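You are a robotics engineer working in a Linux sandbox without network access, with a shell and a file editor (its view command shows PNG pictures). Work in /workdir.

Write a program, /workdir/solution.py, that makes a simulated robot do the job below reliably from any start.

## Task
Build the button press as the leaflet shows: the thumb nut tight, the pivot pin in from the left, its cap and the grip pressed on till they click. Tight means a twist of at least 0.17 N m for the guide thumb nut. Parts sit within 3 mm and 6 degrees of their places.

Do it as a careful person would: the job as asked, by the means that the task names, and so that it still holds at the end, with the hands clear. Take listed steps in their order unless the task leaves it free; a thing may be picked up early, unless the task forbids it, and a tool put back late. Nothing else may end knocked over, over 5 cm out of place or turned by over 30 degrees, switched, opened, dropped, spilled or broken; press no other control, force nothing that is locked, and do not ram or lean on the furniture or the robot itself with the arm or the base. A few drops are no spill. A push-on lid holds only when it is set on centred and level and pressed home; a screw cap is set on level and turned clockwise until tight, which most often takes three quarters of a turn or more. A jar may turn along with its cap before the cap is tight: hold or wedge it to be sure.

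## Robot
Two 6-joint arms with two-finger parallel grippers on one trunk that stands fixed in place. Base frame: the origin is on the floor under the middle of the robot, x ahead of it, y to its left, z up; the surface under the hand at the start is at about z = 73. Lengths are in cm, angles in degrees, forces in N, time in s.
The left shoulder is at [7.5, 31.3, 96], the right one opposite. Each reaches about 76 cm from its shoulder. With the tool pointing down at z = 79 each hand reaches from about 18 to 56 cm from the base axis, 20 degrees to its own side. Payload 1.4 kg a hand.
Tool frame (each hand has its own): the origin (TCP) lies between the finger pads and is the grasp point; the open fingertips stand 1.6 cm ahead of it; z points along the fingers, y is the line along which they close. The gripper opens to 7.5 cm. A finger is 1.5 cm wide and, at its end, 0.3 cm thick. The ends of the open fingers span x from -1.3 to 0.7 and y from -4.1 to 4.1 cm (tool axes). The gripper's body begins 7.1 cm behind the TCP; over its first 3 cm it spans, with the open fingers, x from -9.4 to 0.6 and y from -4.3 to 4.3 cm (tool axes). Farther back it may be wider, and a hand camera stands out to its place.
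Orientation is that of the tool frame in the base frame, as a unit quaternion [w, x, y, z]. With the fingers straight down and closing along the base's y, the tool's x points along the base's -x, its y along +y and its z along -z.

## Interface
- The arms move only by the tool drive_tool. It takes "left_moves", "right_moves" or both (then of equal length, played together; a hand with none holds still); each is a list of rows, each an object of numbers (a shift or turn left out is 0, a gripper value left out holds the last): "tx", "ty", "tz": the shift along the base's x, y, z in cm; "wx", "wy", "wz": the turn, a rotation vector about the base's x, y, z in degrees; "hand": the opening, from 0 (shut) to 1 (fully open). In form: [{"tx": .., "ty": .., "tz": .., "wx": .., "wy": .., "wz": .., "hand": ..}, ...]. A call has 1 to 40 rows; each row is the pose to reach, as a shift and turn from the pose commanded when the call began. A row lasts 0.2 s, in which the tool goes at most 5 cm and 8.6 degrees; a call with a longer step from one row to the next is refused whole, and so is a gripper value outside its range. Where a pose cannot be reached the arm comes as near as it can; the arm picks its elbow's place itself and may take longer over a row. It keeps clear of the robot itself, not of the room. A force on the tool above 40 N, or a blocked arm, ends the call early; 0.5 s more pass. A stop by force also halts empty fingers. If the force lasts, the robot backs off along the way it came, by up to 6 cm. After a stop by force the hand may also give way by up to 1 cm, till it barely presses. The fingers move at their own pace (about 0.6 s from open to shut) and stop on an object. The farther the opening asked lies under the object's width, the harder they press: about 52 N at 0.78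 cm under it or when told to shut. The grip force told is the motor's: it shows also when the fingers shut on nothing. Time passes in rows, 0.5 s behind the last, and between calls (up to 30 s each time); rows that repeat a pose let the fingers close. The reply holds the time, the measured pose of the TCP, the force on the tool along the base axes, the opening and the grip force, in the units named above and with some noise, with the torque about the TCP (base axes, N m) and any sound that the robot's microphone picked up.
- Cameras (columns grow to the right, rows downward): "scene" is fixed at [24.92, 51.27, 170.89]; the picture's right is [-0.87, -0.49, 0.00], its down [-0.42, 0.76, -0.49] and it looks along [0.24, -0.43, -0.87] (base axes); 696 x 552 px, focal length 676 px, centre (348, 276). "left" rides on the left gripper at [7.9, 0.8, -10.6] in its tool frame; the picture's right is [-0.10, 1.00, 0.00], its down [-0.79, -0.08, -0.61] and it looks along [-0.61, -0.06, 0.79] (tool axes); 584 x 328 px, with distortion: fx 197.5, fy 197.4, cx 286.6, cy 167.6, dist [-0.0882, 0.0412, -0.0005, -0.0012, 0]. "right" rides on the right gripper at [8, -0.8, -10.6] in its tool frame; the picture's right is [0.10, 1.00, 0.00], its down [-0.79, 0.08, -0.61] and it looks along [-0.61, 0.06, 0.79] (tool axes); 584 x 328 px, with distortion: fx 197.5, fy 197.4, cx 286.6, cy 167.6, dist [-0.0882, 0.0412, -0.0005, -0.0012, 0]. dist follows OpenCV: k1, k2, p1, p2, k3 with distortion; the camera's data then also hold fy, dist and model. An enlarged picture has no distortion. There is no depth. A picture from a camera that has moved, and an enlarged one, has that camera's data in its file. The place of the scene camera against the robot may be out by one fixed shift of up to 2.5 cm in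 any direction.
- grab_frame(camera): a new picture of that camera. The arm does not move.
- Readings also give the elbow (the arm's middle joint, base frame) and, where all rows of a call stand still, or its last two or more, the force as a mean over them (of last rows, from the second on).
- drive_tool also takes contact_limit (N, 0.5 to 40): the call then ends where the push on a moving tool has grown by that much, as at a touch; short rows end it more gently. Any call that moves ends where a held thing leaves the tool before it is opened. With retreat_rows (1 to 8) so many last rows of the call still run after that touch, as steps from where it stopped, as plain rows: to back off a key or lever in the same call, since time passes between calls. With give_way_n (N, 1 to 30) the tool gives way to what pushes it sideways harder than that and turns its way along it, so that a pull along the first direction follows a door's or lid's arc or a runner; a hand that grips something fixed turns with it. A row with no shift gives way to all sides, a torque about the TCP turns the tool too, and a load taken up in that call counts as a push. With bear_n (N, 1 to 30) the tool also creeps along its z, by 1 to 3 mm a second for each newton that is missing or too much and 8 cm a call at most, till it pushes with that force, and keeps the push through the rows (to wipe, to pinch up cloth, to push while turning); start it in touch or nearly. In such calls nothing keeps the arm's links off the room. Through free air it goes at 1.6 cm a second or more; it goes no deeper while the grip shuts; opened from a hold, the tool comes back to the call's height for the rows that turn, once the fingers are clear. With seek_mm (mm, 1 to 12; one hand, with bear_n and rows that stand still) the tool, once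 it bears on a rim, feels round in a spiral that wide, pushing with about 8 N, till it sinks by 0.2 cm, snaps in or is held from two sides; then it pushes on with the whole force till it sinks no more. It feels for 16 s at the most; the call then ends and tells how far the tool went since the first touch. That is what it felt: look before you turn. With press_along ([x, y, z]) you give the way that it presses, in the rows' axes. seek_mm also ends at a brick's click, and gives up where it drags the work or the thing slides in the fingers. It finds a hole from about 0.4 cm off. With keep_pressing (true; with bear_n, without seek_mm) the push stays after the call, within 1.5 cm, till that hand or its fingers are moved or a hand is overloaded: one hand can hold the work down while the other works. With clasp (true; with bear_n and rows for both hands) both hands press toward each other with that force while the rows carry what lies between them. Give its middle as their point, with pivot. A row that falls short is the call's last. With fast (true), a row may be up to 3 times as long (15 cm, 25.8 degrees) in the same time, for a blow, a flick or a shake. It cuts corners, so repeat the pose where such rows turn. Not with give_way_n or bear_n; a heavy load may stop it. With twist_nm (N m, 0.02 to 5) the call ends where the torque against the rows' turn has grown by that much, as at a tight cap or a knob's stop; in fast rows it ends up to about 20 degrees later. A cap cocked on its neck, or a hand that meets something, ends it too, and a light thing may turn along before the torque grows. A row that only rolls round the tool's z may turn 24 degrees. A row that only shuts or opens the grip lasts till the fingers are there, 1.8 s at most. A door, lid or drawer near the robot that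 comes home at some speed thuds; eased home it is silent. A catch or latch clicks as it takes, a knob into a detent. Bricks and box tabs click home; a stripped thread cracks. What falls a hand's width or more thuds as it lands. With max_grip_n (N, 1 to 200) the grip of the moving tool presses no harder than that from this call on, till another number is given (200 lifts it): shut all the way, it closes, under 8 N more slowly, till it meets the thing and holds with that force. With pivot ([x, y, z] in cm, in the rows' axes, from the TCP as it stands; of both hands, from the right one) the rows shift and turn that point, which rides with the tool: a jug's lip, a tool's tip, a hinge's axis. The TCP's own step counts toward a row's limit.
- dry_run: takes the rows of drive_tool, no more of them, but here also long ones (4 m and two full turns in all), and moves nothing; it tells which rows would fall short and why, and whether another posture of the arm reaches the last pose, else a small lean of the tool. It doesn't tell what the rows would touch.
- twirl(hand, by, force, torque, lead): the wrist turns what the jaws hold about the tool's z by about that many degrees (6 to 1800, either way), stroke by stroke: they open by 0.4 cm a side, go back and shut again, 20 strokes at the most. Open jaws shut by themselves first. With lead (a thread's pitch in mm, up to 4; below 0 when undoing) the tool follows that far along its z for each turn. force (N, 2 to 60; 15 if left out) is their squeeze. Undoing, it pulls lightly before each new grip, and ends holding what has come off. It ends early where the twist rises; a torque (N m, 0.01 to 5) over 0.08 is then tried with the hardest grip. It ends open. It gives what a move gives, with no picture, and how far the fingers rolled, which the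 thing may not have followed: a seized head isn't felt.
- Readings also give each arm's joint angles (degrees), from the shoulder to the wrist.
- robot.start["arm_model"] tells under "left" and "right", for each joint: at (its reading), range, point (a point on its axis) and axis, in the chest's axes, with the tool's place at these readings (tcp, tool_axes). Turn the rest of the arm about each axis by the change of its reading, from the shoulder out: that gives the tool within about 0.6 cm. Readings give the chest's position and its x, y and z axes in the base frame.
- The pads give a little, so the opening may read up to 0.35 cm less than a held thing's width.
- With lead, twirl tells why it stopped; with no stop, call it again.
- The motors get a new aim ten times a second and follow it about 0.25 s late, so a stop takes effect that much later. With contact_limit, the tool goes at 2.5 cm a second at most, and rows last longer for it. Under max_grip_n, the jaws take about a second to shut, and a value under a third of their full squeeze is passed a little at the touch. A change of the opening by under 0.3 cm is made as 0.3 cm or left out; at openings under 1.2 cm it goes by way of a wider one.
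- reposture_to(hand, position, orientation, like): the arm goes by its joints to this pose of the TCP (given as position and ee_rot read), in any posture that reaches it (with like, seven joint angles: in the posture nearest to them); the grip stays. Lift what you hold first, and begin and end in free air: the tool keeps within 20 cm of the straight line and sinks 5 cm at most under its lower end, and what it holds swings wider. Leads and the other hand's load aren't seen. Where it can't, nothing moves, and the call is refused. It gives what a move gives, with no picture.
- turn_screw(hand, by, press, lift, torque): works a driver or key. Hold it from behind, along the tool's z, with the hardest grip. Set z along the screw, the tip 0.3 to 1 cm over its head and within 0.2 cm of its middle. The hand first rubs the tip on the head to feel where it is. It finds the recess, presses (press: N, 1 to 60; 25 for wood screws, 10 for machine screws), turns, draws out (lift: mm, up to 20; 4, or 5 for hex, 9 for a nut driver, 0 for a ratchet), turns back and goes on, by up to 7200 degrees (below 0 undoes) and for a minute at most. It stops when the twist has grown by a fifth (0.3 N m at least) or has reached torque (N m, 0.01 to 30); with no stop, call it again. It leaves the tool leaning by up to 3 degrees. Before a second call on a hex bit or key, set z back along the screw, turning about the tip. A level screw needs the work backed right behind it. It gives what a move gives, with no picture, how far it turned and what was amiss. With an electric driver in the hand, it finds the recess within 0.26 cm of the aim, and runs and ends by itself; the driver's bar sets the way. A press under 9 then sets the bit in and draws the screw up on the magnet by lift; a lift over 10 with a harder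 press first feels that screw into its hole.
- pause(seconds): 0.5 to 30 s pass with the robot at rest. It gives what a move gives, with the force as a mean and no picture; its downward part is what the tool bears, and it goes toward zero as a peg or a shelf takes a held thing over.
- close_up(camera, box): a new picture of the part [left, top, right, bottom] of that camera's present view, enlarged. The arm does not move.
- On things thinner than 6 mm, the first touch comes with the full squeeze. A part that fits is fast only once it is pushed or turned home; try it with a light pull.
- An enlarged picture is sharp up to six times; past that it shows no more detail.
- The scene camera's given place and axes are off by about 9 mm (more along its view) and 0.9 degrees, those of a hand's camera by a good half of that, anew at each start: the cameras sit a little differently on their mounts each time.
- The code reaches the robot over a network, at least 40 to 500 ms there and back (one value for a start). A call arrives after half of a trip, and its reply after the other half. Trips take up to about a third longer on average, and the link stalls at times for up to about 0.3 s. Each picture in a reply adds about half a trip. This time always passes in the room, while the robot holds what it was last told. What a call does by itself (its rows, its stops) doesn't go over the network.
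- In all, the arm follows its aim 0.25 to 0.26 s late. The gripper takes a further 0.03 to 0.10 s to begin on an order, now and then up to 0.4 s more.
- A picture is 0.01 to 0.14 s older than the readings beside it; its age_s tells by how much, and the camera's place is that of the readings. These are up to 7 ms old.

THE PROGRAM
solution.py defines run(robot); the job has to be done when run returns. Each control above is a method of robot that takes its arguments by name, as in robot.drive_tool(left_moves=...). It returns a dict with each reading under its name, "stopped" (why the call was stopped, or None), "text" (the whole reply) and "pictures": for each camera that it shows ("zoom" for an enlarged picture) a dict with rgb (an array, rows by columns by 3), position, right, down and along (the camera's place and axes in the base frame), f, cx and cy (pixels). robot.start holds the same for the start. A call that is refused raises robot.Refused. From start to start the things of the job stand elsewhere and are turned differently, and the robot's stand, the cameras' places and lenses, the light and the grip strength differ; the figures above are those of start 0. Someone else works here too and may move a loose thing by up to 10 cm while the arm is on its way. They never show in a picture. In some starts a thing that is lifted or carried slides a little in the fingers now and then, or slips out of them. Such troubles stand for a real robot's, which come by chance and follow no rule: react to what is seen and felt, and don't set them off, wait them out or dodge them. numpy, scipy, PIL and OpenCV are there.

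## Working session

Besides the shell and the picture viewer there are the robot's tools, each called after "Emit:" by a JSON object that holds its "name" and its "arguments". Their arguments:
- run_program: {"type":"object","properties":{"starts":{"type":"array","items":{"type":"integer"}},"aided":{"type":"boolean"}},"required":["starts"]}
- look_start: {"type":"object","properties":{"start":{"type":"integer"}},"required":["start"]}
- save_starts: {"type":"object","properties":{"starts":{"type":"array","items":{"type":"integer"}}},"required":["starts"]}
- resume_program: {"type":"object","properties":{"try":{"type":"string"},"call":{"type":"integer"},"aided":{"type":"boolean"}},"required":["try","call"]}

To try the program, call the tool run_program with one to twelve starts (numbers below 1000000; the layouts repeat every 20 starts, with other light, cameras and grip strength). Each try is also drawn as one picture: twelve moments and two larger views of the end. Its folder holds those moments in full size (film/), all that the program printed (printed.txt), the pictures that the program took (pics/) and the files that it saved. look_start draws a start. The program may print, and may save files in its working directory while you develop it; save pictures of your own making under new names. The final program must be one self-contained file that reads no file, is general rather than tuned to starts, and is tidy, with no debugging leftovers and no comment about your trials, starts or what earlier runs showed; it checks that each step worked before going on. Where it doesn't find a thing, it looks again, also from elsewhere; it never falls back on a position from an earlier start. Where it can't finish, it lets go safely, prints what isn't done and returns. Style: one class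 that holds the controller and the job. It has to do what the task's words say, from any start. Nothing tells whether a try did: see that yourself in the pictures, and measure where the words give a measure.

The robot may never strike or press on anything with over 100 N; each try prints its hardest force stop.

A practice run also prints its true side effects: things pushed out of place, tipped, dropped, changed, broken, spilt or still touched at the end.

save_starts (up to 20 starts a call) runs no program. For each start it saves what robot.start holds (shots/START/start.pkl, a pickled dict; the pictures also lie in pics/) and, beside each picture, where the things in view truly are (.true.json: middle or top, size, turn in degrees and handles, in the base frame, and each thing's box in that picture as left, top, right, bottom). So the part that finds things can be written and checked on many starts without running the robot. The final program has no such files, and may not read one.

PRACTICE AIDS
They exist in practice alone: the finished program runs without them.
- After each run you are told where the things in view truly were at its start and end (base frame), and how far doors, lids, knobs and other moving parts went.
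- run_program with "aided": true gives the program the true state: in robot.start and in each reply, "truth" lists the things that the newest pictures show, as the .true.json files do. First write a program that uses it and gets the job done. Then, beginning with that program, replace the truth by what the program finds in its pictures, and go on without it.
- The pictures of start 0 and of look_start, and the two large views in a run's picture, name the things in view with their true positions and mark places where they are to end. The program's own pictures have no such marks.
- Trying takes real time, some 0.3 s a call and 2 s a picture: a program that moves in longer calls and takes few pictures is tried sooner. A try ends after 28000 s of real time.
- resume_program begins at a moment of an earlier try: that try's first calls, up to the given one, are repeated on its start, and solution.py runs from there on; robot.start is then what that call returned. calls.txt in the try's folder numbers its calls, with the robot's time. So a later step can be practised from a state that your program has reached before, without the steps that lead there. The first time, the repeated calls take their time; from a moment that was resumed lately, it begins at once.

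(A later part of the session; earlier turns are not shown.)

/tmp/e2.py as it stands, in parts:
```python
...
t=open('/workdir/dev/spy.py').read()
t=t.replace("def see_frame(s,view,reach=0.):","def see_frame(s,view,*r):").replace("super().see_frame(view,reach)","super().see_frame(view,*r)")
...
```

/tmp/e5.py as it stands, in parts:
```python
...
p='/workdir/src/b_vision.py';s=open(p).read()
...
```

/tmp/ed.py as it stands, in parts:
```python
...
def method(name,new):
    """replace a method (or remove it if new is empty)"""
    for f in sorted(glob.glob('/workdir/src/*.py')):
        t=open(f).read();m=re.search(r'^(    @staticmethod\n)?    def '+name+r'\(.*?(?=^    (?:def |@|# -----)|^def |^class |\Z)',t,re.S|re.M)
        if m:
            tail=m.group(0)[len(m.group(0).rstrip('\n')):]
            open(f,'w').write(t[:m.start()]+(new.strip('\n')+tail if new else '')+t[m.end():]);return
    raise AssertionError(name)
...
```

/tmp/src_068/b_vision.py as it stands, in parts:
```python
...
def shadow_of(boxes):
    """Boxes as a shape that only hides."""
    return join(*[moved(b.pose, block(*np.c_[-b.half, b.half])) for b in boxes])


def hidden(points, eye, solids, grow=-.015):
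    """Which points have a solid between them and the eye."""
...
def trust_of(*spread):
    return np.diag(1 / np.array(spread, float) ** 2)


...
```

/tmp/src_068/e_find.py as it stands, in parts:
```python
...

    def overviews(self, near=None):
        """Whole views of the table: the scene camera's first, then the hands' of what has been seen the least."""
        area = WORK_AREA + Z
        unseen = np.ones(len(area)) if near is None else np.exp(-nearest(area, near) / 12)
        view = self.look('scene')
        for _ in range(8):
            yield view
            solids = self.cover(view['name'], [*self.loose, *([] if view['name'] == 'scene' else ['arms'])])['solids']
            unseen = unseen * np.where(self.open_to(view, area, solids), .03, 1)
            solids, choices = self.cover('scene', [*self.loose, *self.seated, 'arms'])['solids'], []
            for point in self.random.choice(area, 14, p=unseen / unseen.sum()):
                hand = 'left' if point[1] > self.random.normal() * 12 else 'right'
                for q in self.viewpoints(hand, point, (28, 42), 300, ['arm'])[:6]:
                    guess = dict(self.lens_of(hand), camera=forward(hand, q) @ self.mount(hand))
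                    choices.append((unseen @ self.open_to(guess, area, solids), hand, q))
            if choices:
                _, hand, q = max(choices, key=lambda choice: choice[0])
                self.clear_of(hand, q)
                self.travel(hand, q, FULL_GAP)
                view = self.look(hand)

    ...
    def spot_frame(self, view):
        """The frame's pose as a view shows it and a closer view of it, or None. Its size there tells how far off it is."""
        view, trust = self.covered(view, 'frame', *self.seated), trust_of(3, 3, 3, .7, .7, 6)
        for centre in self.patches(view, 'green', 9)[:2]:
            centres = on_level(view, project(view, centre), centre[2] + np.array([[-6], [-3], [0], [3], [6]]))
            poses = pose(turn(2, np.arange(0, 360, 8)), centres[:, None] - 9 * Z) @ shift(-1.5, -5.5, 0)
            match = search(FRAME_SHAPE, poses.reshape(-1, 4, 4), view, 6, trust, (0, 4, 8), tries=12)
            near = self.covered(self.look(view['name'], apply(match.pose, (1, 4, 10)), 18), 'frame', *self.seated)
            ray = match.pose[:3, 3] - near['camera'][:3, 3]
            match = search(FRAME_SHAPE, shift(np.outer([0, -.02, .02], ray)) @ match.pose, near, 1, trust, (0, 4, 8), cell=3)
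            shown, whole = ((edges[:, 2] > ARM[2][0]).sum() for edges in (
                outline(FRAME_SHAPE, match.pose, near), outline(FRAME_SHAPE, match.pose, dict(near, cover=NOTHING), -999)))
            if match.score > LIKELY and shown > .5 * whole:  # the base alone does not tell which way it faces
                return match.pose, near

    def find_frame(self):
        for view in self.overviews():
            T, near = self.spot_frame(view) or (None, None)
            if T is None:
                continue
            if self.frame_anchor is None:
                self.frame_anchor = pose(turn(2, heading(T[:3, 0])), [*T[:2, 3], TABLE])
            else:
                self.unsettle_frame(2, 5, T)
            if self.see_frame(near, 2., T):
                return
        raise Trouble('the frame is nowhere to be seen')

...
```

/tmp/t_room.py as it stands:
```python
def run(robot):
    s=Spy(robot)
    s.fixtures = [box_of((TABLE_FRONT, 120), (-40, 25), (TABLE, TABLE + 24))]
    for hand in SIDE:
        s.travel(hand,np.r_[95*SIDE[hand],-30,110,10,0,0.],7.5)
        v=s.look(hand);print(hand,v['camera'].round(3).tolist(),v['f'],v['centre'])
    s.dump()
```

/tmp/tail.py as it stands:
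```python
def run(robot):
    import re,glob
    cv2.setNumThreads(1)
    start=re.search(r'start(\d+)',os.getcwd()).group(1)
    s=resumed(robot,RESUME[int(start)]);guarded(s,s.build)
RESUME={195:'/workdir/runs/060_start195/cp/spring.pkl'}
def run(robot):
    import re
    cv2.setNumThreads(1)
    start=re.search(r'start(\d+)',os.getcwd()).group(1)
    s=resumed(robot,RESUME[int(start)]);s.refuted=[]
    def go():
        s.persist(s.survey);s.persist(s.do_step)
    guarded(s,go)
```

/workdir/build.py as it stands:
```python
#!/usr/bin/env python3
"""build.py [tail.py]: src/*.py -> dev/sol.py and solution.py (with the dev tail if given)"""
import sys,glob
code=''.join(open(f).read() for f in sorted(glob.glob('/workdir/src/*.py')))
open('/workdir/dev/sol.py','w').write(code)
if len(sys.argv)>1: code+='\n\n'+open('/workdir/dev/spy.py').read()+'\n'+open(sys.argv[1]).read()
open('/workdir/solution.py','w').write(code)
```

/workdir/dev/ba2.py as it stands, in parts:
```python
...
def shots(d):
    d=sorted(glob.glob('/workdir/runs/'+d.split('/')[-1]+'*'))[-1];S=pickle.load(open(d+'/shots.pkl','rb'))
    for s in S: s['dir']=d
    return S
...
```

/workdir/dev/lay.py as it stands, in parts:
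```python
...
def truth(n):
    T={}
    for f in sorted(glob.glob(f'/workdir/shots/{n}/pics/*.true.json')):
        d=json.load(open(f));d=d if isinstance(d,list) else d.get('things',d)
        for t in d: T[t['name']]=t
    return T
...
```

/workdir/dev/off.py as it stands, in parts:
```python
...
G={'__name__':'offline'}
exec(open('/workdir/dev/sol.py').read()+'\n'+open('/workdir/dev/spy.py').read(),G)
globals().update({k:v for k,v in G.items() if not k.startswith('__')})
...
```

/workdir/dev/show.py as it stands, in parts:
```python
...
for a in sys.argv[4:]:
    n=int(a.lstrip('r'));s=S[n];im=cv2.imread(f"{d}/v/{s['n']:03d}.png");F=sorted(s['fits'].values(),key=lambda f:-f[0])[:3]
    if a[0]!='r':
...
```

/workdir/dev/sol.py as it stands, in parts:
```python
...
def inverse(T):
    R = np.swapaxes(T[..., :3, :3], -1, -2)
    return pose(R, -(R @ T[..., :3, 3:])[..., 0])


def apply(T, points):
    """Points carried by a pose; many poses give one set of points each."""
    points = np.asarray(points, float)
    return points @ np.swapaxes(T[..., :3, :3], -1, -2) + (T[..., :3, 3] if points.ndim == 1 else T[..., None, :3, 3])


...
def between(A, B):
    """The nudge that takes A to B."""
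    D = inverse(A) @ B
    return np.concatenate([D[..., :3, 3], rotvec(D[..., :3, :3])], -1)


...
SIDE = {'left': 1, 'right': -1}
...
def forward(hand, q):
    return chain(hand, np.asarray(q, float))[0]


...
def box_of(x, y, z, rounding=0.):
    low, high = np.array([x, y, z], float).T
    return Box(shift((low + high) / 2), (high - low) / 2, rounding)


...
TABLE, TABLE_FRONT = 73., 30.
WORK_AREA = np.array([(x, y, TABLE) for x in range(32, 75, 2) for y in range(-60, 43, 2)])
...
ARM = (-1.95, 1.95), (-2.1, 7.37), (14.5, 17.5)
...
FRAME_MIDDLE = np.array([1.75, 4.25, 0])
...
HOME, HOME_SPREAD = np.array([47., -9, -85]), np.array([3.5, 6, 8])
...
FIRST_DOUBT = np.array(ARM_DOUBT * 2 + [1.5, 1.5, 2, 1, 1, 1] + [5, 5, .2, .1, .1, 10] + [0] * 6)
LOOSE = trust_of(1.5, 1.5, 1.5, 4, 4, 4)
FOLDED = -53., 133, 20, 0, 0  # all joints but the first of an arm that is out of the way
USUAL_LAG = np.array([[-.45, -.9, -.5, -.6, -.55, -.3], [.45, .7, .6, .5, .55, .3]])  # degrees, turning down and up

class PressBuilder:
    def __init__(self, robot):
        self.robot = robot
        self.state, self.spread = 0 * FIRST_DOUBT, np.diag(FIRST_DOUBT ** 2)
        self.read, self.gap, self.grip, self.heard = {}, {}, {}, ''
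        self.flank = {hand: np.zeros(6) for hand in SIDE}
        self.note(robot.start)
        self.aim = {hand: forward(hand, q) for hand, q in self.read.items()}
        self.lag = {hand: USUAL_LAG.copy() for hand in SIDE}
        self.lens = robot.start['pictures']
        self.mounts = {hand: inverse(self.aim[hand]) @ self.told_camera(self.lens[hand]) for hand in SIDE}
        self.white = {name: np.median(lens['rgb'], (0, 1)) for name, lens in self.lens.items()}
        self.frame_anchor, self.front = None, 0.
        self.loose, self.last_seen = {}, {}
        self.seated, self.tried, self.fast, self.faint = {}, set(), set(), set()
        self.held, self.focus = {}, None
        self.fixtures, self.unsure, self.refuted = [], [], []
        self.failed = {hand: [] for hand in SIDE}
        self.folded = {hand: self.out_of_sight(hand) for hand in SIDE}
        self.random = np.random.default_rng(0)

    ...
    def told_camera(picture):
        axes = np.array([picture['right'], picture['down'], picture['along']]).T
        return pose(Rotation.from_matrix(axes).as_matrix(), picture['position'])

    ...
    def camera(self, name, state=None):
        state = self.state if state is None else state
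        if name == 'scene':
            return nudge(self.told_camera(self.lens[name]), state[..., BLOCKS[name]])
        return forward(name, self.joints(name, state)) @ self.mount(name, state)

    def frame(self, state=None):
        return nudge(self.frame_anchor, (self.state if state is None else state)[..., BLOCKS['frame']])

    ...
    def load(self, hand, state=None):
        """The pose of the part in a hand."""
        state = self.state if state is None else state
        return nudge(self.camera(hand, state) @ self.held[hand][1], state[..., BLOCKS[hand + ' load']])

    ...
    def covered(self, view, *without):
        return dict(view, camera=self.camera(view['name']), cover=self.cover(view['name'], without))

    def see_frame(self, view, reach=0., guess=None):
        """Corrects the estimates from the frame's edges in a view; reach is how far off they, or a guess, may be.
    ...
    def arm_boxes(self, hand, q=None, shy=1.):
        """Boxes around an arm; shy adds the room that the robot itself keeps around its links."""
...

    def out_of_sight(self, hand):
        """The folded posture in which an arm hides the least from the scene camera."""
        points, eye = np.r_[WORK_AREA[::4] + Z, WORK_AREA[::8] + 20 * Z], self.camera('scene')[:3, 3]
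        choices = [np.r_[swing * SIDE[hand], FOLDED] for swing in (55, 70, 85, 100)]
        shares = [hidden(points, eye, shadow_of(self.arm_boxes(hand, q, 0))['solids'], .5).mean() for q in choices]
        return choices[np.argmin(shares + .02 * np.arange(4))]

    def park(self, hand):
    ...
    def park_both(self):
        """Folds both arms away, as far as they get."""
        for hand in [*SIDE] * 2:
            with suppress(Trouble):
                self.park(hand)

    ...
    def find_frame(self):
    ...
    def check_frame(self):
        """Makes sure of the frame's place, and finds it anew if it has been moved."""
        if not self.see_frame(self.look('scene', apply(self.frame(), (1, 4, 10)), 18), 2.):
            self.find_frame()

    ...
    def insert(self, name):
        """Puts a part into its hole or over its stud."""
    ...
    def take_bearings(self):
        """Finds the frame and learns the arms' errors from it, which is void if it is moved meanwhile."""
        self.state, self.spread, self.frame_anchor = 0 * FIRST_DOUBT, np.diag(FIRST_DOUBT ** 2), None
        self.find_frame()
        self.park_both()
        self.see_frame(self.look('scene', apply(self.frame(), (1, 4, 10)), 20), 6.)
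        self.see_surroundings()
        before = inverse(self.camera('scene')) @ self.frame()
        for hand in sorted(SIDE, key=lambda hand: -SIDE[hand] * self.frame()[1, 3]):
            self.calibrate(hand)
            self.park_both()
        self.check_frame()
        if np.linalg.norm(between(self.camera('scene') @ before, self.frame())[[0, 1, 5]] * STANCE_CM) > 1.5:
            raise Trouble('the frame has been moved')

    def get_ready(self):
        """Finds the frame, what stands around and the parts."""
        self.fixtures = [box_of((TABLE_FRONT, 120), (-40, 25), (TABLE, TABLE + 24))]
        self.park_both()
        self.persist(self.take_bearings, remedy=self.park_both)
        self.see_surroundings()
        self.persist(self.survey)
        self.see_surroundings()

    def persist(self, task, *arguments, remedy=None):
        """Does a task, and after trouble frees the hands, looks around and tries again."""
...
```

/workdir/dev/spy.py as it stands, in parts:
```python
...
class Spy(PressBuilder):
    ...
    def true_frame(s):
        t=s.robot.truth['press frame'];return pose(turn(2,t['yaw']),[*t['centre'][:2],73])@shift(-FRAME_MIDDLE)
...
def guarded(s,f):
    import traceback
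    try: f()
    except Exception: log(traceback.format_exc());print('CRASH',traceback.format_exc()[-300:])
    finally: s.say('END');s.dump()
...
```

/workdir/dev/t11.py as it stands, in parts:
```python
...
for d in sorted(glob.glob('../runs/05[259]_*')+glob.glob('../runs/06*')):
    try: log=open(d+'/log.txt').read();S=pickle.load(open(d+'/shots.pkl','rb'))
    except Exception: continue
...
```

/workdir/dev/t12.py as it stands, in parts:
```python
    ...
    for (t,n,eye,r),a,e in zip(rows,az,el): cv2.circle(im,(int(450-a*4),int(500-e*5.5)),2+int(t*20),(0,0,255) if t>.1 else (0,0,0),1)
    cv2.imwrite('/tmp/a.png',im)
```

```bash
cd /workdir; sed -i 's/-30,110,10,0,0\./-20,100,45,0,0./' /tmp/t_room.py; python build.py /tmp/t_room.py
```

```text
(no output)
```

Emit:
{"name": "run_program", "arguments": {"starts": [301,306,307], "aided": true}}

```text
start 301: the program ran to its end; ended at 10 s after 4 calls; force stops 0; side effects: none; picture: runs/077_start301/film.png
truly, at the start (base frame, cm): press frame middle [51.7, -5.7, 85.1], turned -13.0 degrees; lower die middle [53.2, 13.9, 76.4], turned -87.0 degrees; guide bush middle [45.1, 13.9, 74.8], turned -98.0 degrees; press ram middle [41.1, 29.5, 78.0], turned -163.0 degrees; press lever middle [35.7, -30.1, 74.0], turned 11.0 degrees; pivot pin middle [53.0, 19.4, 77.0], turned -87.0 degrees; edge guide middle [73.7, -26.5, 74.1], turned -77.0 degrees; pivot cap middle [52.7, -29.3, 73.8], turned 89.0 degrees; lever grip middle [46.2, -32.4, 74.4], turned 27.0 degrees; guide thumb nut middle [61.5, -23.9, 73.9], turned -149.0 degrees; pink coat button middle [61.2, 53.2, 74.2], turned 146.0 degrees; blue coat button middle [61.3, 57.5, 74.2], turned -82.0 degrees
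truly, at the end (base frame, cm): press frame middle [51.7, -5.7, 85.1], turned -13.0 degrees; lower die middle [53.2, 13.9, 76.4], turned -87.0 degrees; guide bush middle [45.1, 13.9, 74.8], turned -98.0 degrees; press ram middle [41.1, 29.5, 78.0], turned -163.0 degrees; press lever middle [35.7, -30.1, 74.0], turned 11.0 degrees; edge guide middle [73.7, -26.5, 74.1], turned -77.0 degrees; pivot cap middle [52.7, -29.3, 73.8], turned 89.0 degrees; lever grip middle [46.2, -32.4, 74.4], turned 27.0 degrees; guide thumb nut middle [61.5, -23.9, 73.9], turned -149.0 degrees
left [[-0.996, 0.086, -0.022, 3.705], [-0.026, -0.048, 0.998, 49.591], [0.085, 0.995, 0.05, 113.264], [0.0, 0.0, 0.0, 1.0]] 188.4 [286.7 166.6]
right [[0.997, 0.073, -0.014, 3.664], [-0.017, 0.047, -0.999, -49.472], [-0.072, 0.996, 0.048, 113.082], [0.0, 0.0, 0.0, 1.0]] 188.4 [286.7 166.6]

start 306: the program ran to its end; ended at 9 s after 4 calls; force stops 0; side effects: none; picture: runs/077_start306/film.png
truly, at the start (base frame, cm): press frame middle [59.2, -26.2, 85.1], turned -12.0 degrees; lower die middle [55.7, 4.3, 76.4], turned -79.0 degrees; guide bush middle [41.4, 5.5, 74.8], turned 66.0 degrees; return spring middle [28.6, -5.5, 74.2], turned 37.0 degrees; press ram middle [46.2, 13.4, 78.0], turned 60.0 degrees; press lever middle [35.6, -31.1, 74.0], turned 3.0 degrees; pivot pin middle [54.7, 9.7, 77.0], turned -79.0 degrees; edge guide middle [66.3, -48.2, 74.1], turned -58.0 degrees; pivot cap middle [41.0, -17.9, 73.8], turned -30.0 degrees; lever grip middle [37.1, -48.1, 74.4], turned -71.0 degrees; guide thumb nut middle [52.3, -43.8, 73.9], turned 140.0 degrees; pink coat button middle [56.2, 43.2, 74.2], turned 146.0 degrees; blue coat button middle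 [56.3, 47.5, 74.2], turned -82.0 degrees; black coat button middle [60.5, 43.1, 74.2], turned 12.0 degrees; teal coat button middle [60.3, 47.4, 74.2], turned -28.0 degrees; shallow button tray middle [60.5, 47.5, 73.8], turned -90.0 degrees
truly, at the end (base frame, cm): press frame middle [59.2, -26.2, 85.1], turned -12.0 degrees; lower die middle [55.7, 4.3, 76.4], turned -79.0 degrees; guide bush middle [41.4, 5.5, 74.8], turned 66.0 degrees; return spring middle [28.6, -5.5, 74.2], turned 37.0 degrees; press ram middle [46.2, 13.4, 78.0], turned 60.0 degrees; press lever middle [35.6, -31.1, 74.0], turned 3.0 degrees; pivot pin middle [54.7, 9.7, 77.0], turned -79.0 degrees; edge guide middle [66.3, -48.2, 74.1], turned -58.0 degrees; pivot cap middle [41.0, -17.9, 73.8], turned -30.0 degrees; lever grip middle [37.1, -48.1, 74.4], turned -71.0 degrees; guide thumb nut middle [52.3, -43.8, 73.9], turned 140.0 degrees
left [[-0.996, 0.082, -0.022, 3.611], [-0.026, -0.048, 0.999, 49.49], [0.08, 0.996, 0.05, 113.363], [0.0, 0.0, 0.0, 1.0]] 188.4 [286.7 166.6]
right [[0.996, 0.083, -0.025, 3.573], [-0.029, 0.044, -0.999, -49.461], [-0.082, 0.996, 0.046, 113.143], [0.0, 0.0, 0.0, 1.0]] 188.4 [286.7 166.6]

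start 307: the program ran to its end; ended at 9 s after 4 calls; force stops 0; side effects: none; picture: runs/077_start307/film.png
truly, at the start (base frame, cm): press frame middle [62.1, -14.6, 85.1], turned -94.0 degrees; lower die middle [44.4, 2.3, 76.4], turned -109.0 degrees; guide bush middle [41.7, 24.5, 74.8], turned 120.0 degrees; return spring middle [43.9, -10.9, 74.2], turned -163.0 degrees; press ram middle [55.9, 24.8, 78.0], turned 96.0 degrees; press lever middle [43.7, -34.9, 74.0], turned 4.0 degrees; pivot pin middle [46.3, 7.5, 77.0], turned -109.0 degrees; edge guide middle [67.7, -38.6, 74.1], turned -23.0 degrees; pivot cap middle [45.4, -21.1, 73.8], turned 81.0 degrees; lever grip middle [55.1, -44.2, 74.4], turned 36.0 degrees; guide thumb nut middle [54.9, -32.3, 73.9], turned -132.0 degrees; torn waist middle [44.0, -81.0, 74.7], turned -90.0 degrees
truly, at the end (base frame, cm): press frame middle [62.1, -14.6, 85.1], turned -94.0 degrees; lower die middle [44.4, 2.3, 76.4], turned -109.0 degrees; guide bush middle [41.7, 24.5, 74.8], turned 120.0 degrees; return spring middle [43.9, -10.9, 74.2], turned -163.0 degrees; press ram middle [55.9, 24.8, 78.0], turned 96.0 degrees; press lever middle [43.7, -34.9, 74.0], turned 4.0 degrees; pivot pin middle [46.3, 7.5, 77.0], turned -109.0 degrees; edge guide middle [67.7, -38.6, 74.1], turned -23.0 degrees; pivot cap middle [45.4, -21.1, 73.8], turned 81.0 degrees; lever grip middle [55.1, -44.2, 74.4], turned 36.0 degrees; guide thumb nut middle [54.9, -32.3, 73.9], turned -132.0 degrees
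left [[-0.996, 0.085, -0.02, 3.299], [-0.024, -0.051, 0.998, 49.639], [0.084, 0.995, 0.053, 113.434], [0.0, 0.0, 0.0, 1.0]] 188.4 [286.7 166.6]
right [[0.996, 0.085, -0.024, 3.405], [-0.027, 0.038, -0.999, -49.352], [-0.084, 0.996, 0.04, 112.973], [0.0, 0.0, 0.0, 1.0]] 188.4 [286.7 166.6]
```

```bash
cd /workdir; python - <<'E'
import glob,cv2,numpy as np,pickle
rows=[]
for d in sorted(glob.glob('runs/077_*')):
    S=pickle.load(open(d+'/shots.pkl','rb'));ims=[]
    for s in S:
        a=cv2.imread(f"{d}/v/{s['n']:03d}.png");C=s['camera'];side=1 if s['name']=='left' else -1
        for y in (100,150,200,250,300):
            P=np.array([(x,side*y,0,1.) for x in np.arange(-150,20,5)])@np.linalg.inv(C).T;uv=P[:,:2]/P[:,2:3]*s['f']+s['centre']
            for u in uv: cv2.circle(a,tuple(int(k) for k in u),1,(0,0,255),-1)
            cv2.putText(a,str(y),tuple(int(k) for k in uv[-1]),0,.4,(0,255,255),1)
        ims.append(a)
    rows.append(np.hstack(ims))
cv2.imwrite('/tmp/a.png',np.vstack(rows));print(np.vstack(rows).shape)
E
```

```text
(981, 1168, 3)
```

View /tmp/a.png

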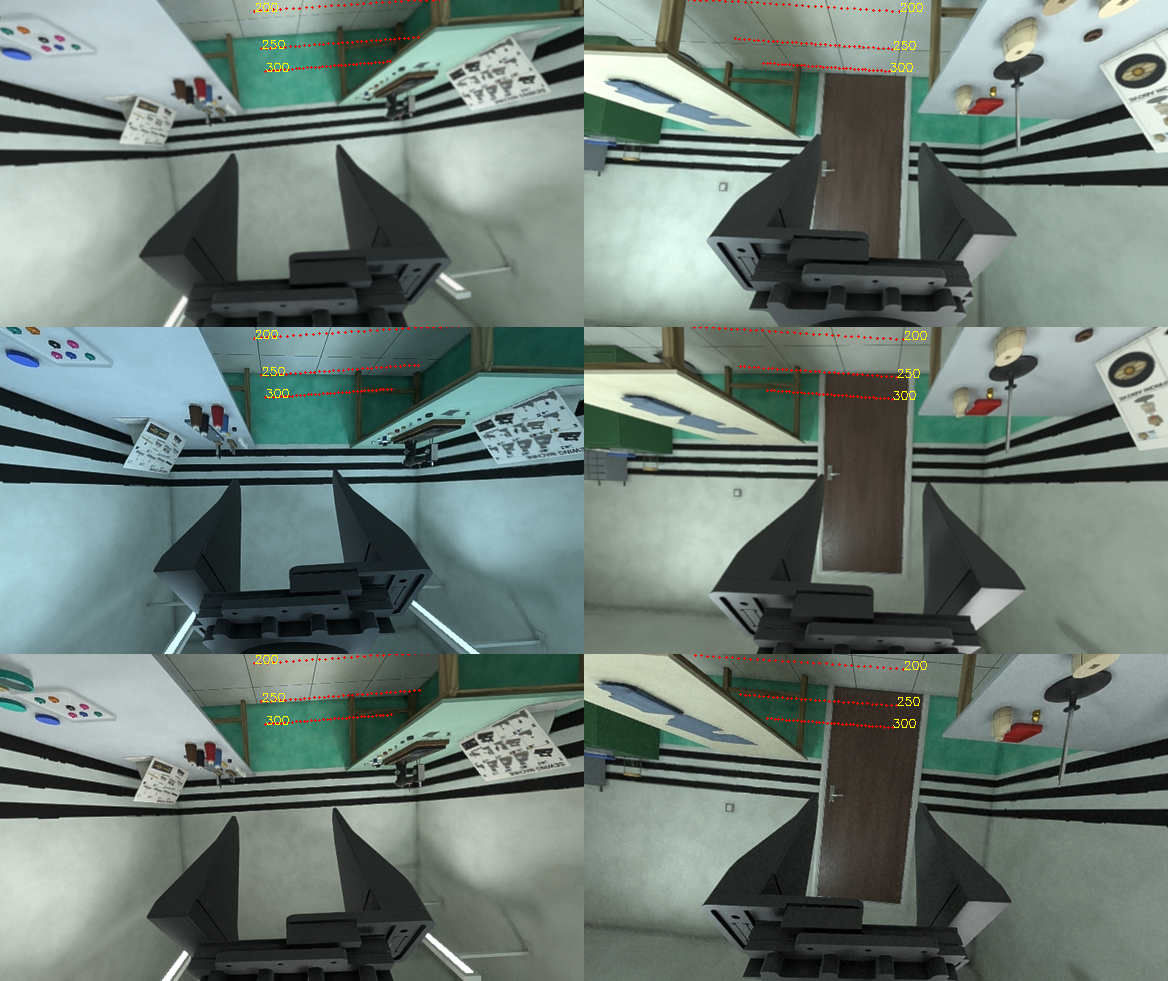

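```bash
cd /workdir; python - <<'E'
import sys
sys.path.insert(0,'/workdir/dev'); from ed import *
sub("""FOLDED = -53., 133, 20, 0, 0  # all joints but the first of an arm that is out of the way
""","""# Postures of a left arm that is out of the way: folded, or stretched along the aisle; and how little each is liked.
PARKED = np.array([(swing, -53., 133, 20, 0, 0) for swing in (55, 70, 85, 100)] + [(100, 62, 62, -60, 0, 0)])
PARKED_COST = 0, .02, .04, .06, .12
""")
method('out_of_sight','''    def out_of_sight(self, hand):
        """The posture in which an arm hides the least from the scene camera."""
        points, eye = np.r_[WORK_AREA[::4] + Z, WORK_AREA[::8] + 20 * Z], self.camera('scene')[:3, 3]
        choices = PARKED * [SIDE[hand], 1, 1, 1, 1, 1]
        shares = [hidden(points, eye, shadow_of(self.arm_boxes(hand, q, 0))['solids'], .5).mean() for q in choices]
        return choices[np.argmin(np.add(shares, PARKED_COST))]
''')
sub('''    def overviews(self, near=None):
        """Whole views of the table: the scene camera's first, then the hands' of what has been seen the least."""
        area = WORK_AREA + Z
''','''    def overviews(self, near=None, height=1):
        """Whole views of the table, that high over it: the scene camera's, then the hands' of what has been seen the least."""
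        area = WORK_AREA + height * Z
''')
sub('''        for view in self.overviews():
            T, near''','''        likely = [*HOME[:2], TABLE] if self.frame_anchor is None else apply(self.frame(), FRAME_MIDDLE)
        for view in self.overviews([likely], ARM[2][1]):
            T, near''')
sub('''        view, trust = self.covered(view, 'frame', *self.seated), trust_of(3, 3, 3, .7, .7, 6)
''','''        lean = 3 if view['name'] in SIDE else .7
        view, trust = self.covered(view, 'frame', *self.seated), trust_of(3, 3, 3, lean, lean, 6)
''')
E
sed -i 's/self\.folded/self.parked/g' src/*.py; grep -n "Folds\|fold" src/*.py; sed -n 1,30p src/e_find.py; sed -n 225,325p src/b_vision.py
```

```text
src/d_core.py:12:# Postures of a left arm that is out of the way: folded, or stretched along the aisle; and how little each is liked.
src/d_core.py:634:        """Folds an arm away to its side, and the other one first if that is in its way."""
src/d_core.py:642:        """Folds both arms away, as far as they get."""

    # ------------------------------------------------------------ finding things

    def overviews(self, near=None, height=1):
        """Whole views of the table, that high over it: the scene camera's, then the hands' of what has been seen the least."""
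        area = WORK_AREA + height * Z
        unseen = np.ones(len(area)) if near is None else np.exp(-nearest(area, near) / 12)
        view = self.look('scene')
        for _ in range(8):
            yield view
            solids = self.cover(view['name'], [*self.loose, *([] if view['name'] == 'scene' else ['arms'])])['solids']
            unseen = unseen * np.where(self.open_to(view, area, solids), .03, 1)
            solids, choices = self.cover('scene', [*self.loose, *self.seated, 'arms'])['solids'], []
            for point in self.random.choice(area, 14, p=unseen / unseen.sum()):
                hand = 'left' if point[1] > self.random.normal() * 12 else 'right'
                for q in self.viewpoints(hand, point, (28, 42), 300, ['arm'])[:6]:
                    guess = dict(self.lens_of(hand), camera=forward(hand, q) @ self.mount(hand))
                    choices.append((unseen @ self.open_to(guess, area, solids), hand, q))
            if choices:
                _, hand, q = max(choices, key=lambda choice: choice[0])
                self.clear_of(hand, q)
                self.travel(hand, q, FULL_GAP)
                view = self.look(hand)

    def lens_of(self, name):
        lens = self.lens[name]
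        return dict(name=name, f=lens['f'], centre=np.array([lens['cx'], lens['cy']]), size=np.array(lens['rgb'].shape[1::-1]))

    @staticmethod
    def open_to(view, points, solids):
            errors = offsets - ((project(view, apply(T, points)) - uv) * normals).sum(1)[:, None]
            likeness = strengths * np.exp(-.5 * (errors / width) ** 2)
            best = np.arange(len(points)), likeness.argmax(1)
            J = (np.c_[normals, -(normals * seen[:, :2]).sum(1) / seen[:, 2]] * view['f'] / seen[:, 2:]) @ M[:3, :3]
            J = np.c_[J, np.radians(np.cross(points, J))]
            weight = .3 * likeness[best] / width ** 2
            information = J.T @ (J * weight[:, None])
            T = nudge(T, np.linalg.solve(information + trust, J.T @ (weight * errors[best]) - trust @ between(prior, T)))
    return Match(T, float(likeness[best].mean()), len(points), information)


def trust_of(*spread):
    return np.diag(1 / np.array(spread, float) ** 2)


def edge_maps(view, cell):
    """Edge strength in eight directions, pooled over cells of that many pixels."""
    if cell not in view['maps']:
        maps = [strength(view, contrast(view['tensor'], np.float32(np.cos(a)), np.float32(np.sin(a))))
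                for a in np.arange(8) * np.pi / 8]
        view['maps'][cell] = [cv2.dilate(m, np.ones((cell + 1, cell + 1), np.uint8))[::cell, ::cell] for m in maps]
    return view['maps'][cell]


def sweep(shape, T, view, reach, cell):
    """Scores of the shape's outline when it is slid over the picture by up to reach pixels."""
    edges = outline(shape, T, view, -(reach // 2))
    edges, n = edges[::len(edges) // 200 + 1], reach // cell
    total = np.zeros((2 * n + 1, 2 * n + 1), np.float32)
    if len(edges) < 10:
        return total
    uv, normals = pixels_of(view, T, edges)
    maps = edge_maps(view, cell)
    rows, columns = maps[0].shape
    for (x, y), k in zip(np.round(uv / cell).astype(int), np.round(heading(normals) / 22.5).astype(int) % 8):
        x0, x1, y0, y1 = max(x - n, 0), min(x + n + 1, columns), max(y - n, 0), min(y + n + 1, rows)
        if x1 > x0 and y1 > y0:
            total[y0 - y + n:y1 - y + n, x0 - x + n:x1 - x + n] += maps[k][y0:y1, x0:x1]
    return total / len(edges)


def search(shape, poses, view, reach, trust, middle, level=False, cell=2, tries=4):
    """The best fit from several poses, each slid by up to reach cm across the view (with level: over the table)."""
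    seeds, shapes = [], variants(shape)
    for T, shape in product(poses, shapes):
        centre = apply(T, middle)
        depth = max(apply(inverse(view['camera']), centre)[2], 3.)
        scores = sweep(shape, T, view, int(min(reach * view['f'] / depth, 300)) + cell, cell)
        peaks = np.argwhere((scores == cv2.dilate(scores, np.ones((5, 5)))) & (scores > .75 * scores.max()))
        for y, x in peaks[np.argsort(-scores[tuple(peaks.T)])[:tries]]:
            slide = (np.array([x, y]) - len(scores) // 2) * cell
            step = (on_level(view, project(view, centre) + slide, centre[2]) - centre if level
                    else view['camera'][:3, :2] @ slide * depth / view['f'])
            seeds.append((scores[y, x], shape, shift(step) @ T))
    seeds.sort(key=lambda seed: -seed[0])
    fits = [fit(shape, T, view, trust, (1.5 * cell, 2, 1)) for _, shape, T in seeds[:tries + len(shapes) - 1]]
    return max(fits, key=lambda match: match.score, default=Match(poses[0], 0., 0, np.zeros((6, 6))))


def tints(rgb, white):
    """Which pixels are green, yellow, red, black or grey, if white is the table's colour."""
    r, g, b = np.moveaxis((np.float32(rgb) + 4) / (white + 4), -1, 0)
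    masks = dict(green=(g > 1.22 * r) & (g > 1.04 * b), yellow=(r > 1.25 * b) & (g > 1.12 * b) & (r > .95 * g),
                 red=(r > 1.3 * g) & (g - b < .3 * (r - b)))
    plain = ~(masks['green'] | masks['yellow'] | masks['red'])
    return dict(masks, black=~masks['green'] & (r + g + b < 2.1) & (r - b < .15), grey=plain)


def tint_share(view, points, tint):
    """The share of the points at which the view shows that tint."""
    points = points[in_view(view, points)]
    points = points[~hidden(points, view['camera'][:3, 3], view['cover']['solids'])]
    columns, rows = project(view, points).round().astype(int).T
    return tints(view['rgb'][rows, columns], view['white'])[tint].sum() / max(len(points), 1)


def clutter(view, pixels):
    """Strength of the edges that run in more than one direction within that many pixels."""
    xx, xy, yy = np.moveaxis(view['tensor'], -1, 0)
    weight = strength(view, np.sqrt(xx + yy) / 1.5) ** 2 / (xx + yy + 1e-12)
    xx, xy, yy = (cv2.GaussianBlur(product * weight, (0, 0), pixels) for product in (xx, xy, yy))
    return (xx + yy) / 2 - np.hypot((xx - yy) / 2, xy)


def crowding(view, points, level):
    """The share of sharp edges on the table that a view shows around some points, where nothing known lies."""
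    cm = view['f'] / np.linalg.norm(points.mean(0) - view['camera'][:3, 3])
    inside = cv2.fillConvexPoly(np.ones(view['size'][::-1], np.uint8), cv2.convexHull(np.int32(project(view, points))), 0)
    around = np.argwhere(np.abs(cv2.distanceTransform(inside, cv2.DIST_L2, 3) / cm - 1.7) < 1.2)
    around = around[::len(around) // 1500 + 1]
    around = around[~hidden(on_level(view, around[:, ::-1], level + .1), view['camera'][:3, 3], view['cover']['solids'], .5)]
    return (np.sqrt(view['tensor'][tuple(around.T)][:, ::2].sum(1)) > max(5 * view['grain'], .03)).sum() / (len(around) + 50)


def shared_edges(view, shape, T, other, place):
    """The share of a shape's outline at T that runs along the outline of another shape."""
    uv, normals = pixels_of(view, T, outline(shape, T, view))
    others, across = pixels_of(view, place, outline(other, place, dict(view, cover=NOTHING)))
    cm = view['f'] / np.linalg.norm(T[:3, 3] - view['camera'][:3, 3])
    near = np.linalg.norm(uv[:, None] - others, axis=2) < .25 * cm
    return (near & (np.abs(normals @ across.T) > .95)).any(1).sum() / max(len(uv), 1)
```

```bash
cd /workdir; python - <<'E'
import sys
sys.path.insert(0,'/workdir/dev'); from ed import *
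sub('''np.diag(FIRST_DOUBT ** 2), None
        self.find_frame()
        self.park_both()
        self.see_frame(self.look('scene', apply(self.frame(), (1, 4, 10)), 20), 6.)
''','''np.diag(FIRST_DOUBT ** 2), None
        self.fixtures = [box_of((TABLE_FRONT, 120), (-40, 25), (TABLE, TABLE + 24))]  # the frame is somewhere in there
        self.park_both()
        self.find_frame()
        self.park_both()
        watched = self.see_frame(self.look('scene', apply(self.frame(), (1, 4, 10)), 20), 6.)
''')
sub('''        if np.linalg.norm(between(self.camera('scene') @ before''','''        if watched and np.linalg.norm(between(self.camera('scene') @ before''')
sub('''        self.fixtures = [box_of((TABLE_FRONT, 120), (-40, 25), (TABLE, TABLE + 24))]
        self.park_both()
        self.persist(self.take''','''        self.persist(self.take''')
sub('Folds an arm away to its side','Puts an arm away to its side')
sub('Folds both arms away','Puts both arms away')
E
cat > /tmp/t_blind.py <<'E'
class Blind(Spy):
    def look(s,name,point=None,radius=0.):
        if name!='scene': return super().look(name,point,radius)
        real=s.robot
        class R:
            def __getattr__(r,k): return getattr(real,k)
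            def close_up(r,**a):
                rep=real.close_up(**a);p=rep['pictures']['zoom'];t=real.truth['press frame']
                C=s.told_camera(p);P=apply(inverse(C),np.array(t['centre'])+np.array(list(product((-11,11),(-11,11),(-7,15)))))
                uv=P[:,:2]/P[:,2:]*p['f']+[p['cx'],p['cy']];rgb=np.array(p['rgb']);cv2.fillConvexPoly(rgb,cv2.convexHull(np.int32(uv)),(200,200,205));p['rgb']=rgb
                return rep
        s.robot=R()
        try: return super().look(name,point,radius)
        finally: s.robot=real
def run(robot):
    cv2.setNumThreads(1);s=Blind(robot)
    def go():
        s.persist(s.take_bearings,remedy=s.park_both)
        print('t',s.robot.t,'error',between(s.true_frame(),s.frame()).round(1),'pics',len(s.shots))
        for _ in range(2):
            s.park_both();n=len(s.shots);s.check_frame();print('check',len(s.shots)-n,between(s.true_frame(),s.frame()).round(1))
    guarded(s,go)
E
python build.py /tmp/t_blind.py; grep -n "def guarded" -A12 dev/spy.py | cut -c1-200; cd dev; python - <<'E'
from sol import *
print(forward('left',PARKED)[:,:3,3].round())
E
```

```text
135:def guarded(s,f):
136-    import traceback
137-    try: f()
138-    except Exception: log(traceback.format_exc());print('CRASH',traceback.format_exc()[-300:])
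139-    finally: s.say('END');s.dump()
140-PATIENCE=7
141-_recover=Spy.recover
142-def recover(s,t):
143-    s.troubles=getattr(s,'troubles',0)+1
144-    if s.troubles>PATIENCE: raise RuntimeError('too many troubles')
145-    return _recover(s,t)
146-Spy.recover=recover
147-_ready,_home=Spy.get_ready,Spy.bring_home
[[ 21.  52. 114.]
 [ 15.  55. 114.]
 [  8.  57. 114.]
 [  1.  56. 114.]
 [ -7. 101. 106.]]
```

Emit:
{"name": "run_program", "arguments": {"starts": [301,289,293,294,297,300], "aided": true}}

```text
start 301: the program ran to its end; ended at 164 s after 53 calls; force stops 0; side effects: none; picture: runs/078_start301/film.png
truly, at the start (base frame, cm): press frame middle [51.7, -5.7, 85.1], turned -13.0 degrees; lower die middle [53.2, 13.9, 76.4], turned -87.0 degrees; guide bush middle [45.1, 13.9, 74.8], turned -98.0 degrees; press ram middle [41.1, 29.5, 78.0], turned -163.0 degrees; press lever middle [35.7, -30.1, 74.0], turned 11.0 degrees; pivot pin middle [53.0, 19.4, 77.0], turned -87.0 degrees; edge guide middle [73.7, -26.5, 74.1], turned -77.0 degrees; pivot cap middle [52.7, -29.3, 73.8], turned 89.0 degrees; lever grip middle [46.2, -32.4, 74.4], turned 27.0 degrees; guide thumb nut middle [61.5, -23.9, 73.9], turned -149.0 degrees; pink coat button middle [61.2, 53.2, 74.2], turned 146.0 degrees; blue coat button middle [61.3, 57.5, 74.2], turned -82.0 degrees
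truly, at the end (base frame, cm): press frame middle [51.7, -5.7, 85.1], turned -13.0 degrees; lower die middle [53.2, 13.9, 76.4], turned -87.0 degrees; guide bush middle [45.1, 13.9, 74.8], turned -98.0 degrees; press ram middle [41.1, 29.5, 78.0], turned -163.0 degrees; press lever middle [35.7, -30.1, 74.0], turned 11.0 degrees; pivot pin middle [53.0, 19.4, 77.0], turned -87.0 degrees; edge guide middle [73.7, -26.5, 74.1], turned -77.0 degrees; pivot cap middle [52.7, -29.3, 73.8], turned 89.0 degrees; lever grip middle [46.2, -32.4, 74.4], turned 27.0 degrees; guide thumb nut middle [61.5, -23.9, 73.9], turned -149.0 degrees; die block middle [53.0, 19.4, 74.6], turned -87.0 degrees; leaflet middle [82.3, 18.8, 86.3], turned -102.0 degrees; pink coat button middle [61.2, 53.2, 74.2], turned 146.0 degrees; black coat button middle [65.5, 53.1, 74.2], turned 12.0 degrees; blue coat button middle [61.3, 57.5, 74.2], turned -82.0 degrees
t 119.2 error [-0.8 -2.5 -0.1 -0.2  0.3 -3. ] pics 22
check 4 [-0.8 -2.4 -0.1 -0.2  0.3 -3.1]
check 4 [-1.  -2.4 -0.1 -0.2  0.4 -2.9]

start 289: the program ran to its end; ended at 292 s after 98 calls; force stops 0; side effects: none; picture: runs/078_start289/film.png
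truly, at the start (base frame, cm): press frame middle [62.0, -15.2, 85.1], turned -19.0 degrees; lower die middle [51.5, 6.7, 76.4], turned -73.0 degrees; guide bush middle [36.7, 31.6, 74.8], turned -108.0 degrees; return spring middle [37.0, 15.2, 74.2], turned -69.0 degrees; press ram middle [32.7, 25.1, 78.0], turned -40.0 degrees; press lever middle [37.0, -31.6, 74.0], turned -13.0 degrees; pivot pin middle [49.8, 12.0, 77.0], turned -73.0 degrees; edge guide middle [61.1, -42.3, 74.1], turned -95.0 degrees; pivot cap middle [44.8, -9.8, 73.8], turned 96.0 degrees; lever grip middle [53.1, -51.1, 74.4], turned 3.0 degrees; guide thumb nut middle [56.3, -33.6, 73.9], turned 155.0 degrees; die block middle [49.8, 12.0, 74.6], turned -73.0 degrees; torn waist middle [39.0, -81.0, 74.7], turned -90.0 degrees
truly, at the end (base frame, cm): press frame middle [65.2, -22.2, 85.1], turned -18.0 degrees; lower die middle [51.5, 6.7, 76.4], turned -73.0 degrees; guide bush middle [36.7, 31.6, 74.8], turned -108.0 degrees; return spring middle [37.0, 15.2, 74.2], turned -69.0 degrees; press ram middle [32.7, 25.1, 78.0], turned -40.0 degrees; press lever middle [37.0, -31.6, 74.0], turned -13.0 degrees; pivot pin middle [49.8, 12.0, 77.0], turned -73.0 degrees; edge guide middle [61.1, -42.3, 74.1], turned -95.0 degrees; pivot cap middle [44.8, -9.8, 73.8], turned 96.0 degrees; lever grip middle [53.1, -51.1, 74.4], turned 3.0 degrees; guide thumb nut middle [56.3, -33.6, 73.9], turned 155.0 degrees
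Trying again, as the right camera does not see the frame
t 203.4 error [ 0.  -0.1 -0.2 -0.1  0.1  0.2] pics 44
check 8 [ 0.6 -0.3 -0.2 -0.1  0.1 -0.1]
check 9 [ 0.1  0.1 -0.2 -0.1  0.1  0.3]

start 293: the program ran to its end; ended at 183 s after 61 calls; force stops 0; side effects: none; picture: runs/078_start293/film.png
truly, at the start (base frame, cm): press frame middle [66.9, -31.0, 85.1], turned -81.0 degrees; lower die middle [51.6, 8.4, 76.4], turned -67.0 degrees; guide bush middle [36.2, 33.5, 74.8], turned -135.0 degrees; return spring middle [37.9, 28.0, 74.2], turned -30.0 degrees; press ram middle [44.1, 28.5, 78.0], turned 171.0 degrees; press lever middle [38.0, -26.7, 74.0], turned -1.0 degrees; pivot pin middle [49.5, 13.5, 77.0], turned -67.0 degrees; edge guide middle [38.3, -5.3, 74.1], turned -66.0 degrees; pivot cap middle [43.6, -33.0, 73.8], turned 122.0 degrees; lever grip middle [44.2, -42.3, 74.4], turned 168.0 degrees; guide thumb nut middle [29.7, -38.6, 73.9], turned 57.0 degrees; die block middle [49.5, 13.5, 74.6], turned -67.0 degrees
truly, at the end (base frame, cm): press frame middle [66.9, -31.0, 85.1], turned -81.0 degrees; lower die middle [51.6, 8.4, 76.4], turned -67.0 degrees; guide bush middle [36.2, 33.5, 74.8], turned -135.0 degrees; return spring middle [37.9, 28.0, 74.2], turned -30.0 degrees; press ram middle [44.1, 28.5, 78.0], turned 171.0 degrees; press lever middle [38.0, -26.7, 74.0], turned -1.0 degrees; pivot pin middle [49.5, 13.5, 77.0], turned -67.0 degrees; edge guide middle [38.3, -5.3, 74.1], turned -66.0 degrees; pivot cap middle [43.6, -33.0, 73.8], turned 122.0 degrees; lever grip middle [44.2, -42.3, 74.4], turned 168.0 degrees; guide thumb nut middle [29.7, -38.6, 73.9], turned 57.0 degrees
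t 116.2 error [-0.3 -0.5 -0.  -0.2  0.   0.2] pics 25
check 6 [-0.2 -0.6 -0.1 -0.2  0.   0.4]
check 8 [-0.1 -0.5 -0.1 -0.2  0.  -0.4]

start 294: the program ran to its end; ended at 200 s after 60 calls; force stops 0; side effects: none; picture: runs/078_start294/film.png
truly, at the start (base frame, cm): press frame middle [39.9, -15.8, 85.1], turned 90.0 degrees; lower die middle [56.9, 1.6, 76.4], turned -69.0 degrees; guide bush middle [30.8, 3.9, 74.8], turned 50.0 degrees; return spring middle [58.7, -20.1, 74.2], turned -87.0 degrees; press ram middle [46.0, 15.4, 78.0], turned 76.0 degrees; press lever middle [32.2, -38.7, 74.0], turned -23.0 degrees; pivot pin middle [54.9, 6.8, 77.0], turned -69.0 degrees; edge guide middle [42.8, -52.5, 74.1], turned 37.0 degrees; pivot cap middle [44.7, -32.0, 73.8], turned 20.0 degrees; lever grip middle [58.6, -60.3, 74.4], turned 104.0 degrees; guide thumb nut middle [61.8, -33.5, 73.9], turned 48.0 degrees; die block middle [54.9, 6.8, 74.6], turned -69.0 degrees
truly, at the end (base frame, cm): press frame middle [39.9, -15.8, 85.1], turned 90.0 degrees; lower die middle [56.9, 1.6, 76.4], turned -69.0 degrees; guide bush middle [30.8, 3.9, 74.8], turned 50.0 degrees; return spring middle [58.7, -20.1, 74.2], turned -87.0 degrees; press ram middle [46.0, 15.4, 78.0], turned 76.0 degrees; press lever middle [32.2, -38.7, 74.0], turned -23.0 degrees; pivot pin middle [54.9, 6.8, 77.0], turned -69.0 degrees; edge guide middle [42.8, -52.5, 74.1], turned 37.0 degrees; pivot cap middle [44.7, -32.0, 73.8], turned 20.0 degrees; lever grip middle [58.6, -60.3, 74.4], turned 104.0 degrees; guide thumb nut middle [61.8, -33.5, 73.9], turned 48.0 degrees; die block middle [54.9, 6.8, 74.6], turned -69.0 degrees
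t 137.0 error [ 1.1 -0.8 -0.1  0.2  0.1  1.8] pics 26
check 6 [ 1.6 -0.6 -0.1  0.2  0.1  2.5]
check 6 [ 1.1 -0.5 -0.1  0.2  0.1  2.2]

start 297: the program ran to its end; ended at 175 s after 59 calls; force stops 0; side effects: none; picture: runs/078_start297/film.png
truly, at the start (base frame, cm): press frame middle [46.9, -14.5, 85.1], turned 179.0 degrees; lower die middle [50.1, 7.4, 76.4], turned -98.0 degrees; guide bush middle [29.4, -17.5, 74.8], turned -23.0 degrees; return spring middle [58.7, -0.2, 74.2], turned -152.0 degrees; press ram middle [43.1, 24.6, 78.0], turned 123.0 degrees; press lever middle [30.1, -39.1, 74.0], turned -28.0 degrees; pivot pin middle [50.9, 12.9, 77.0], turned -98.0 degrees; edge guide middle [42.3, -54.4, 74.1], turned -64.0 degrees; pivot cap middle [32.9, -23.1, 73.8], turned 143.0 degrees; lever grip middle [53.5, -41.7, 74.4], turned 109.0 degrees; guide thumb nut middle [45.8, -47.0, 73.9], turned -127.0 degrees; die block middle [50.9, 12.9, 74.6], turned -98.0 degrees
truly, at the end (base frame, cm): press frame middle [46.9, -14.5, 85.1], turned 179.0 degrees; lower die middle [50.1, 7.4, 76.4], turned -98.0 degrees; guide bush middle [29.4, -17.5, 74.8], turned -23.0 degrees; return spring middle [58.7, -0.2, 74.2], turned -152.0 degrees; press ram middle [43.1, 24.6, 78.0], turned 123.0 degrees; press lever middle [30.1, -39.1, 74.0], turned -28.0 degrees; pivot pin middle [50.9, 12.9, 77.0], turned -98.0 degrees; edge guide middle [42.3, -54.4, 74.1], turned -64.0 degrees; pivot cap middle [32.9, -23.1, 73.8], turned 143.0 degrees; lever grip middle [53.5, -41.7, 74.4], turned 109.0 degrees; guide thumb nut middle [45.8, -47.0, 73.9], turned -127.0 degrees
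t 117.9 error [ 0.9 -0.  -0.2  0.  -0.4  0.5] pics 26
check 6 [ 1.2 -1.2 -0.2 -0.1 -0.4 19.3]
check 6 [ 0.9 -0.1 -0.2 -0.  -0.5  0.8]

start 300: the program ran to its end; ended at 223 s after 63 calls; force stops 0; side effects: none; picture: runs/078_start300/film.png
truly, at the start (base frame, cm): press frame middle [53.7, 4.1, 85.1], turned -170.0 degrees; lower die middle [50.7, 23.6, 76.4], turned -101.0 degrees; guide bush middle [65.9, 26.4, 74.8], turned -135.0 degrees; return spring middle [32.4, 13.0, 74.2], turned -112.0 degrees; press ram middle [35.1, 36.2, 78.0], turned 2.0 degrees; press lever middle [40.7, -22.8, 74.0], turned -1.0 degrees; pivot pin middle [51.8, 29.0, 77.0], turned -101.0 degrees; edge guide middle [58.5, -18.9, 74.1], turned -127.0 degrees; pivot cap middle [46.7, -23.6, 73.8], turned -147.0 degrees; lever grip middle [43.1, -39.2, 74.4], turned 68.0 degrees; guide thumb nut middle [49.5, -29.1, 73.9], turned 0.0 degrees; die block middle [51.8, 29.0, 74.6], turned -101.0 degrees
truly, at the end (base frame, cm): press frame middle [53.7, 4.1, 85.1], turned -170.0 degrees; lower die middle [50.7, 23.6, 76.4], turned -101.0 degrees; guide bush middle [65.9, 26.4, 74.8], turned -135.0 degrees; return spring middle [32.4, 13.0, 74.2], turned -112.0 degrees; press ram middle [35.1, 36.2, 78.0], turned 2.0 degrees; press lever middle [40.7, -22.8, 74.0], turned -1.0 degrees; pivot pin middle [51.8, 29.0, 77.0], turned -101.0 degrees; edge guide middle [58.5, -18.9, 74.1], turned -127.0 degrees; pivot cap middle [46.7, -23.6, 73.8], turned -147.0 degrees; lever grip middle [43.1, -39.2, 74.4], turned 68.0 degrees; guide thumb nut middle [49.5, -29.1, 73.9], turned 0.0 degrees; die block middle [51.8, 29.0, 74.6], turned -101.0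 degrees; leaflet middle [87.6, 25.0, 86.3], turned -75.0 degrees
t 153.6 error [ 0.3  1.5 -0.2  0.1 -0.3 -2. ] pics 28
check 6 [ 0.7  1.6 -0.2  0.1 -0.3 -2.1]
check 6 [ 0.6  1.6 -0.3  0.1 -0.3 -1.8]
```

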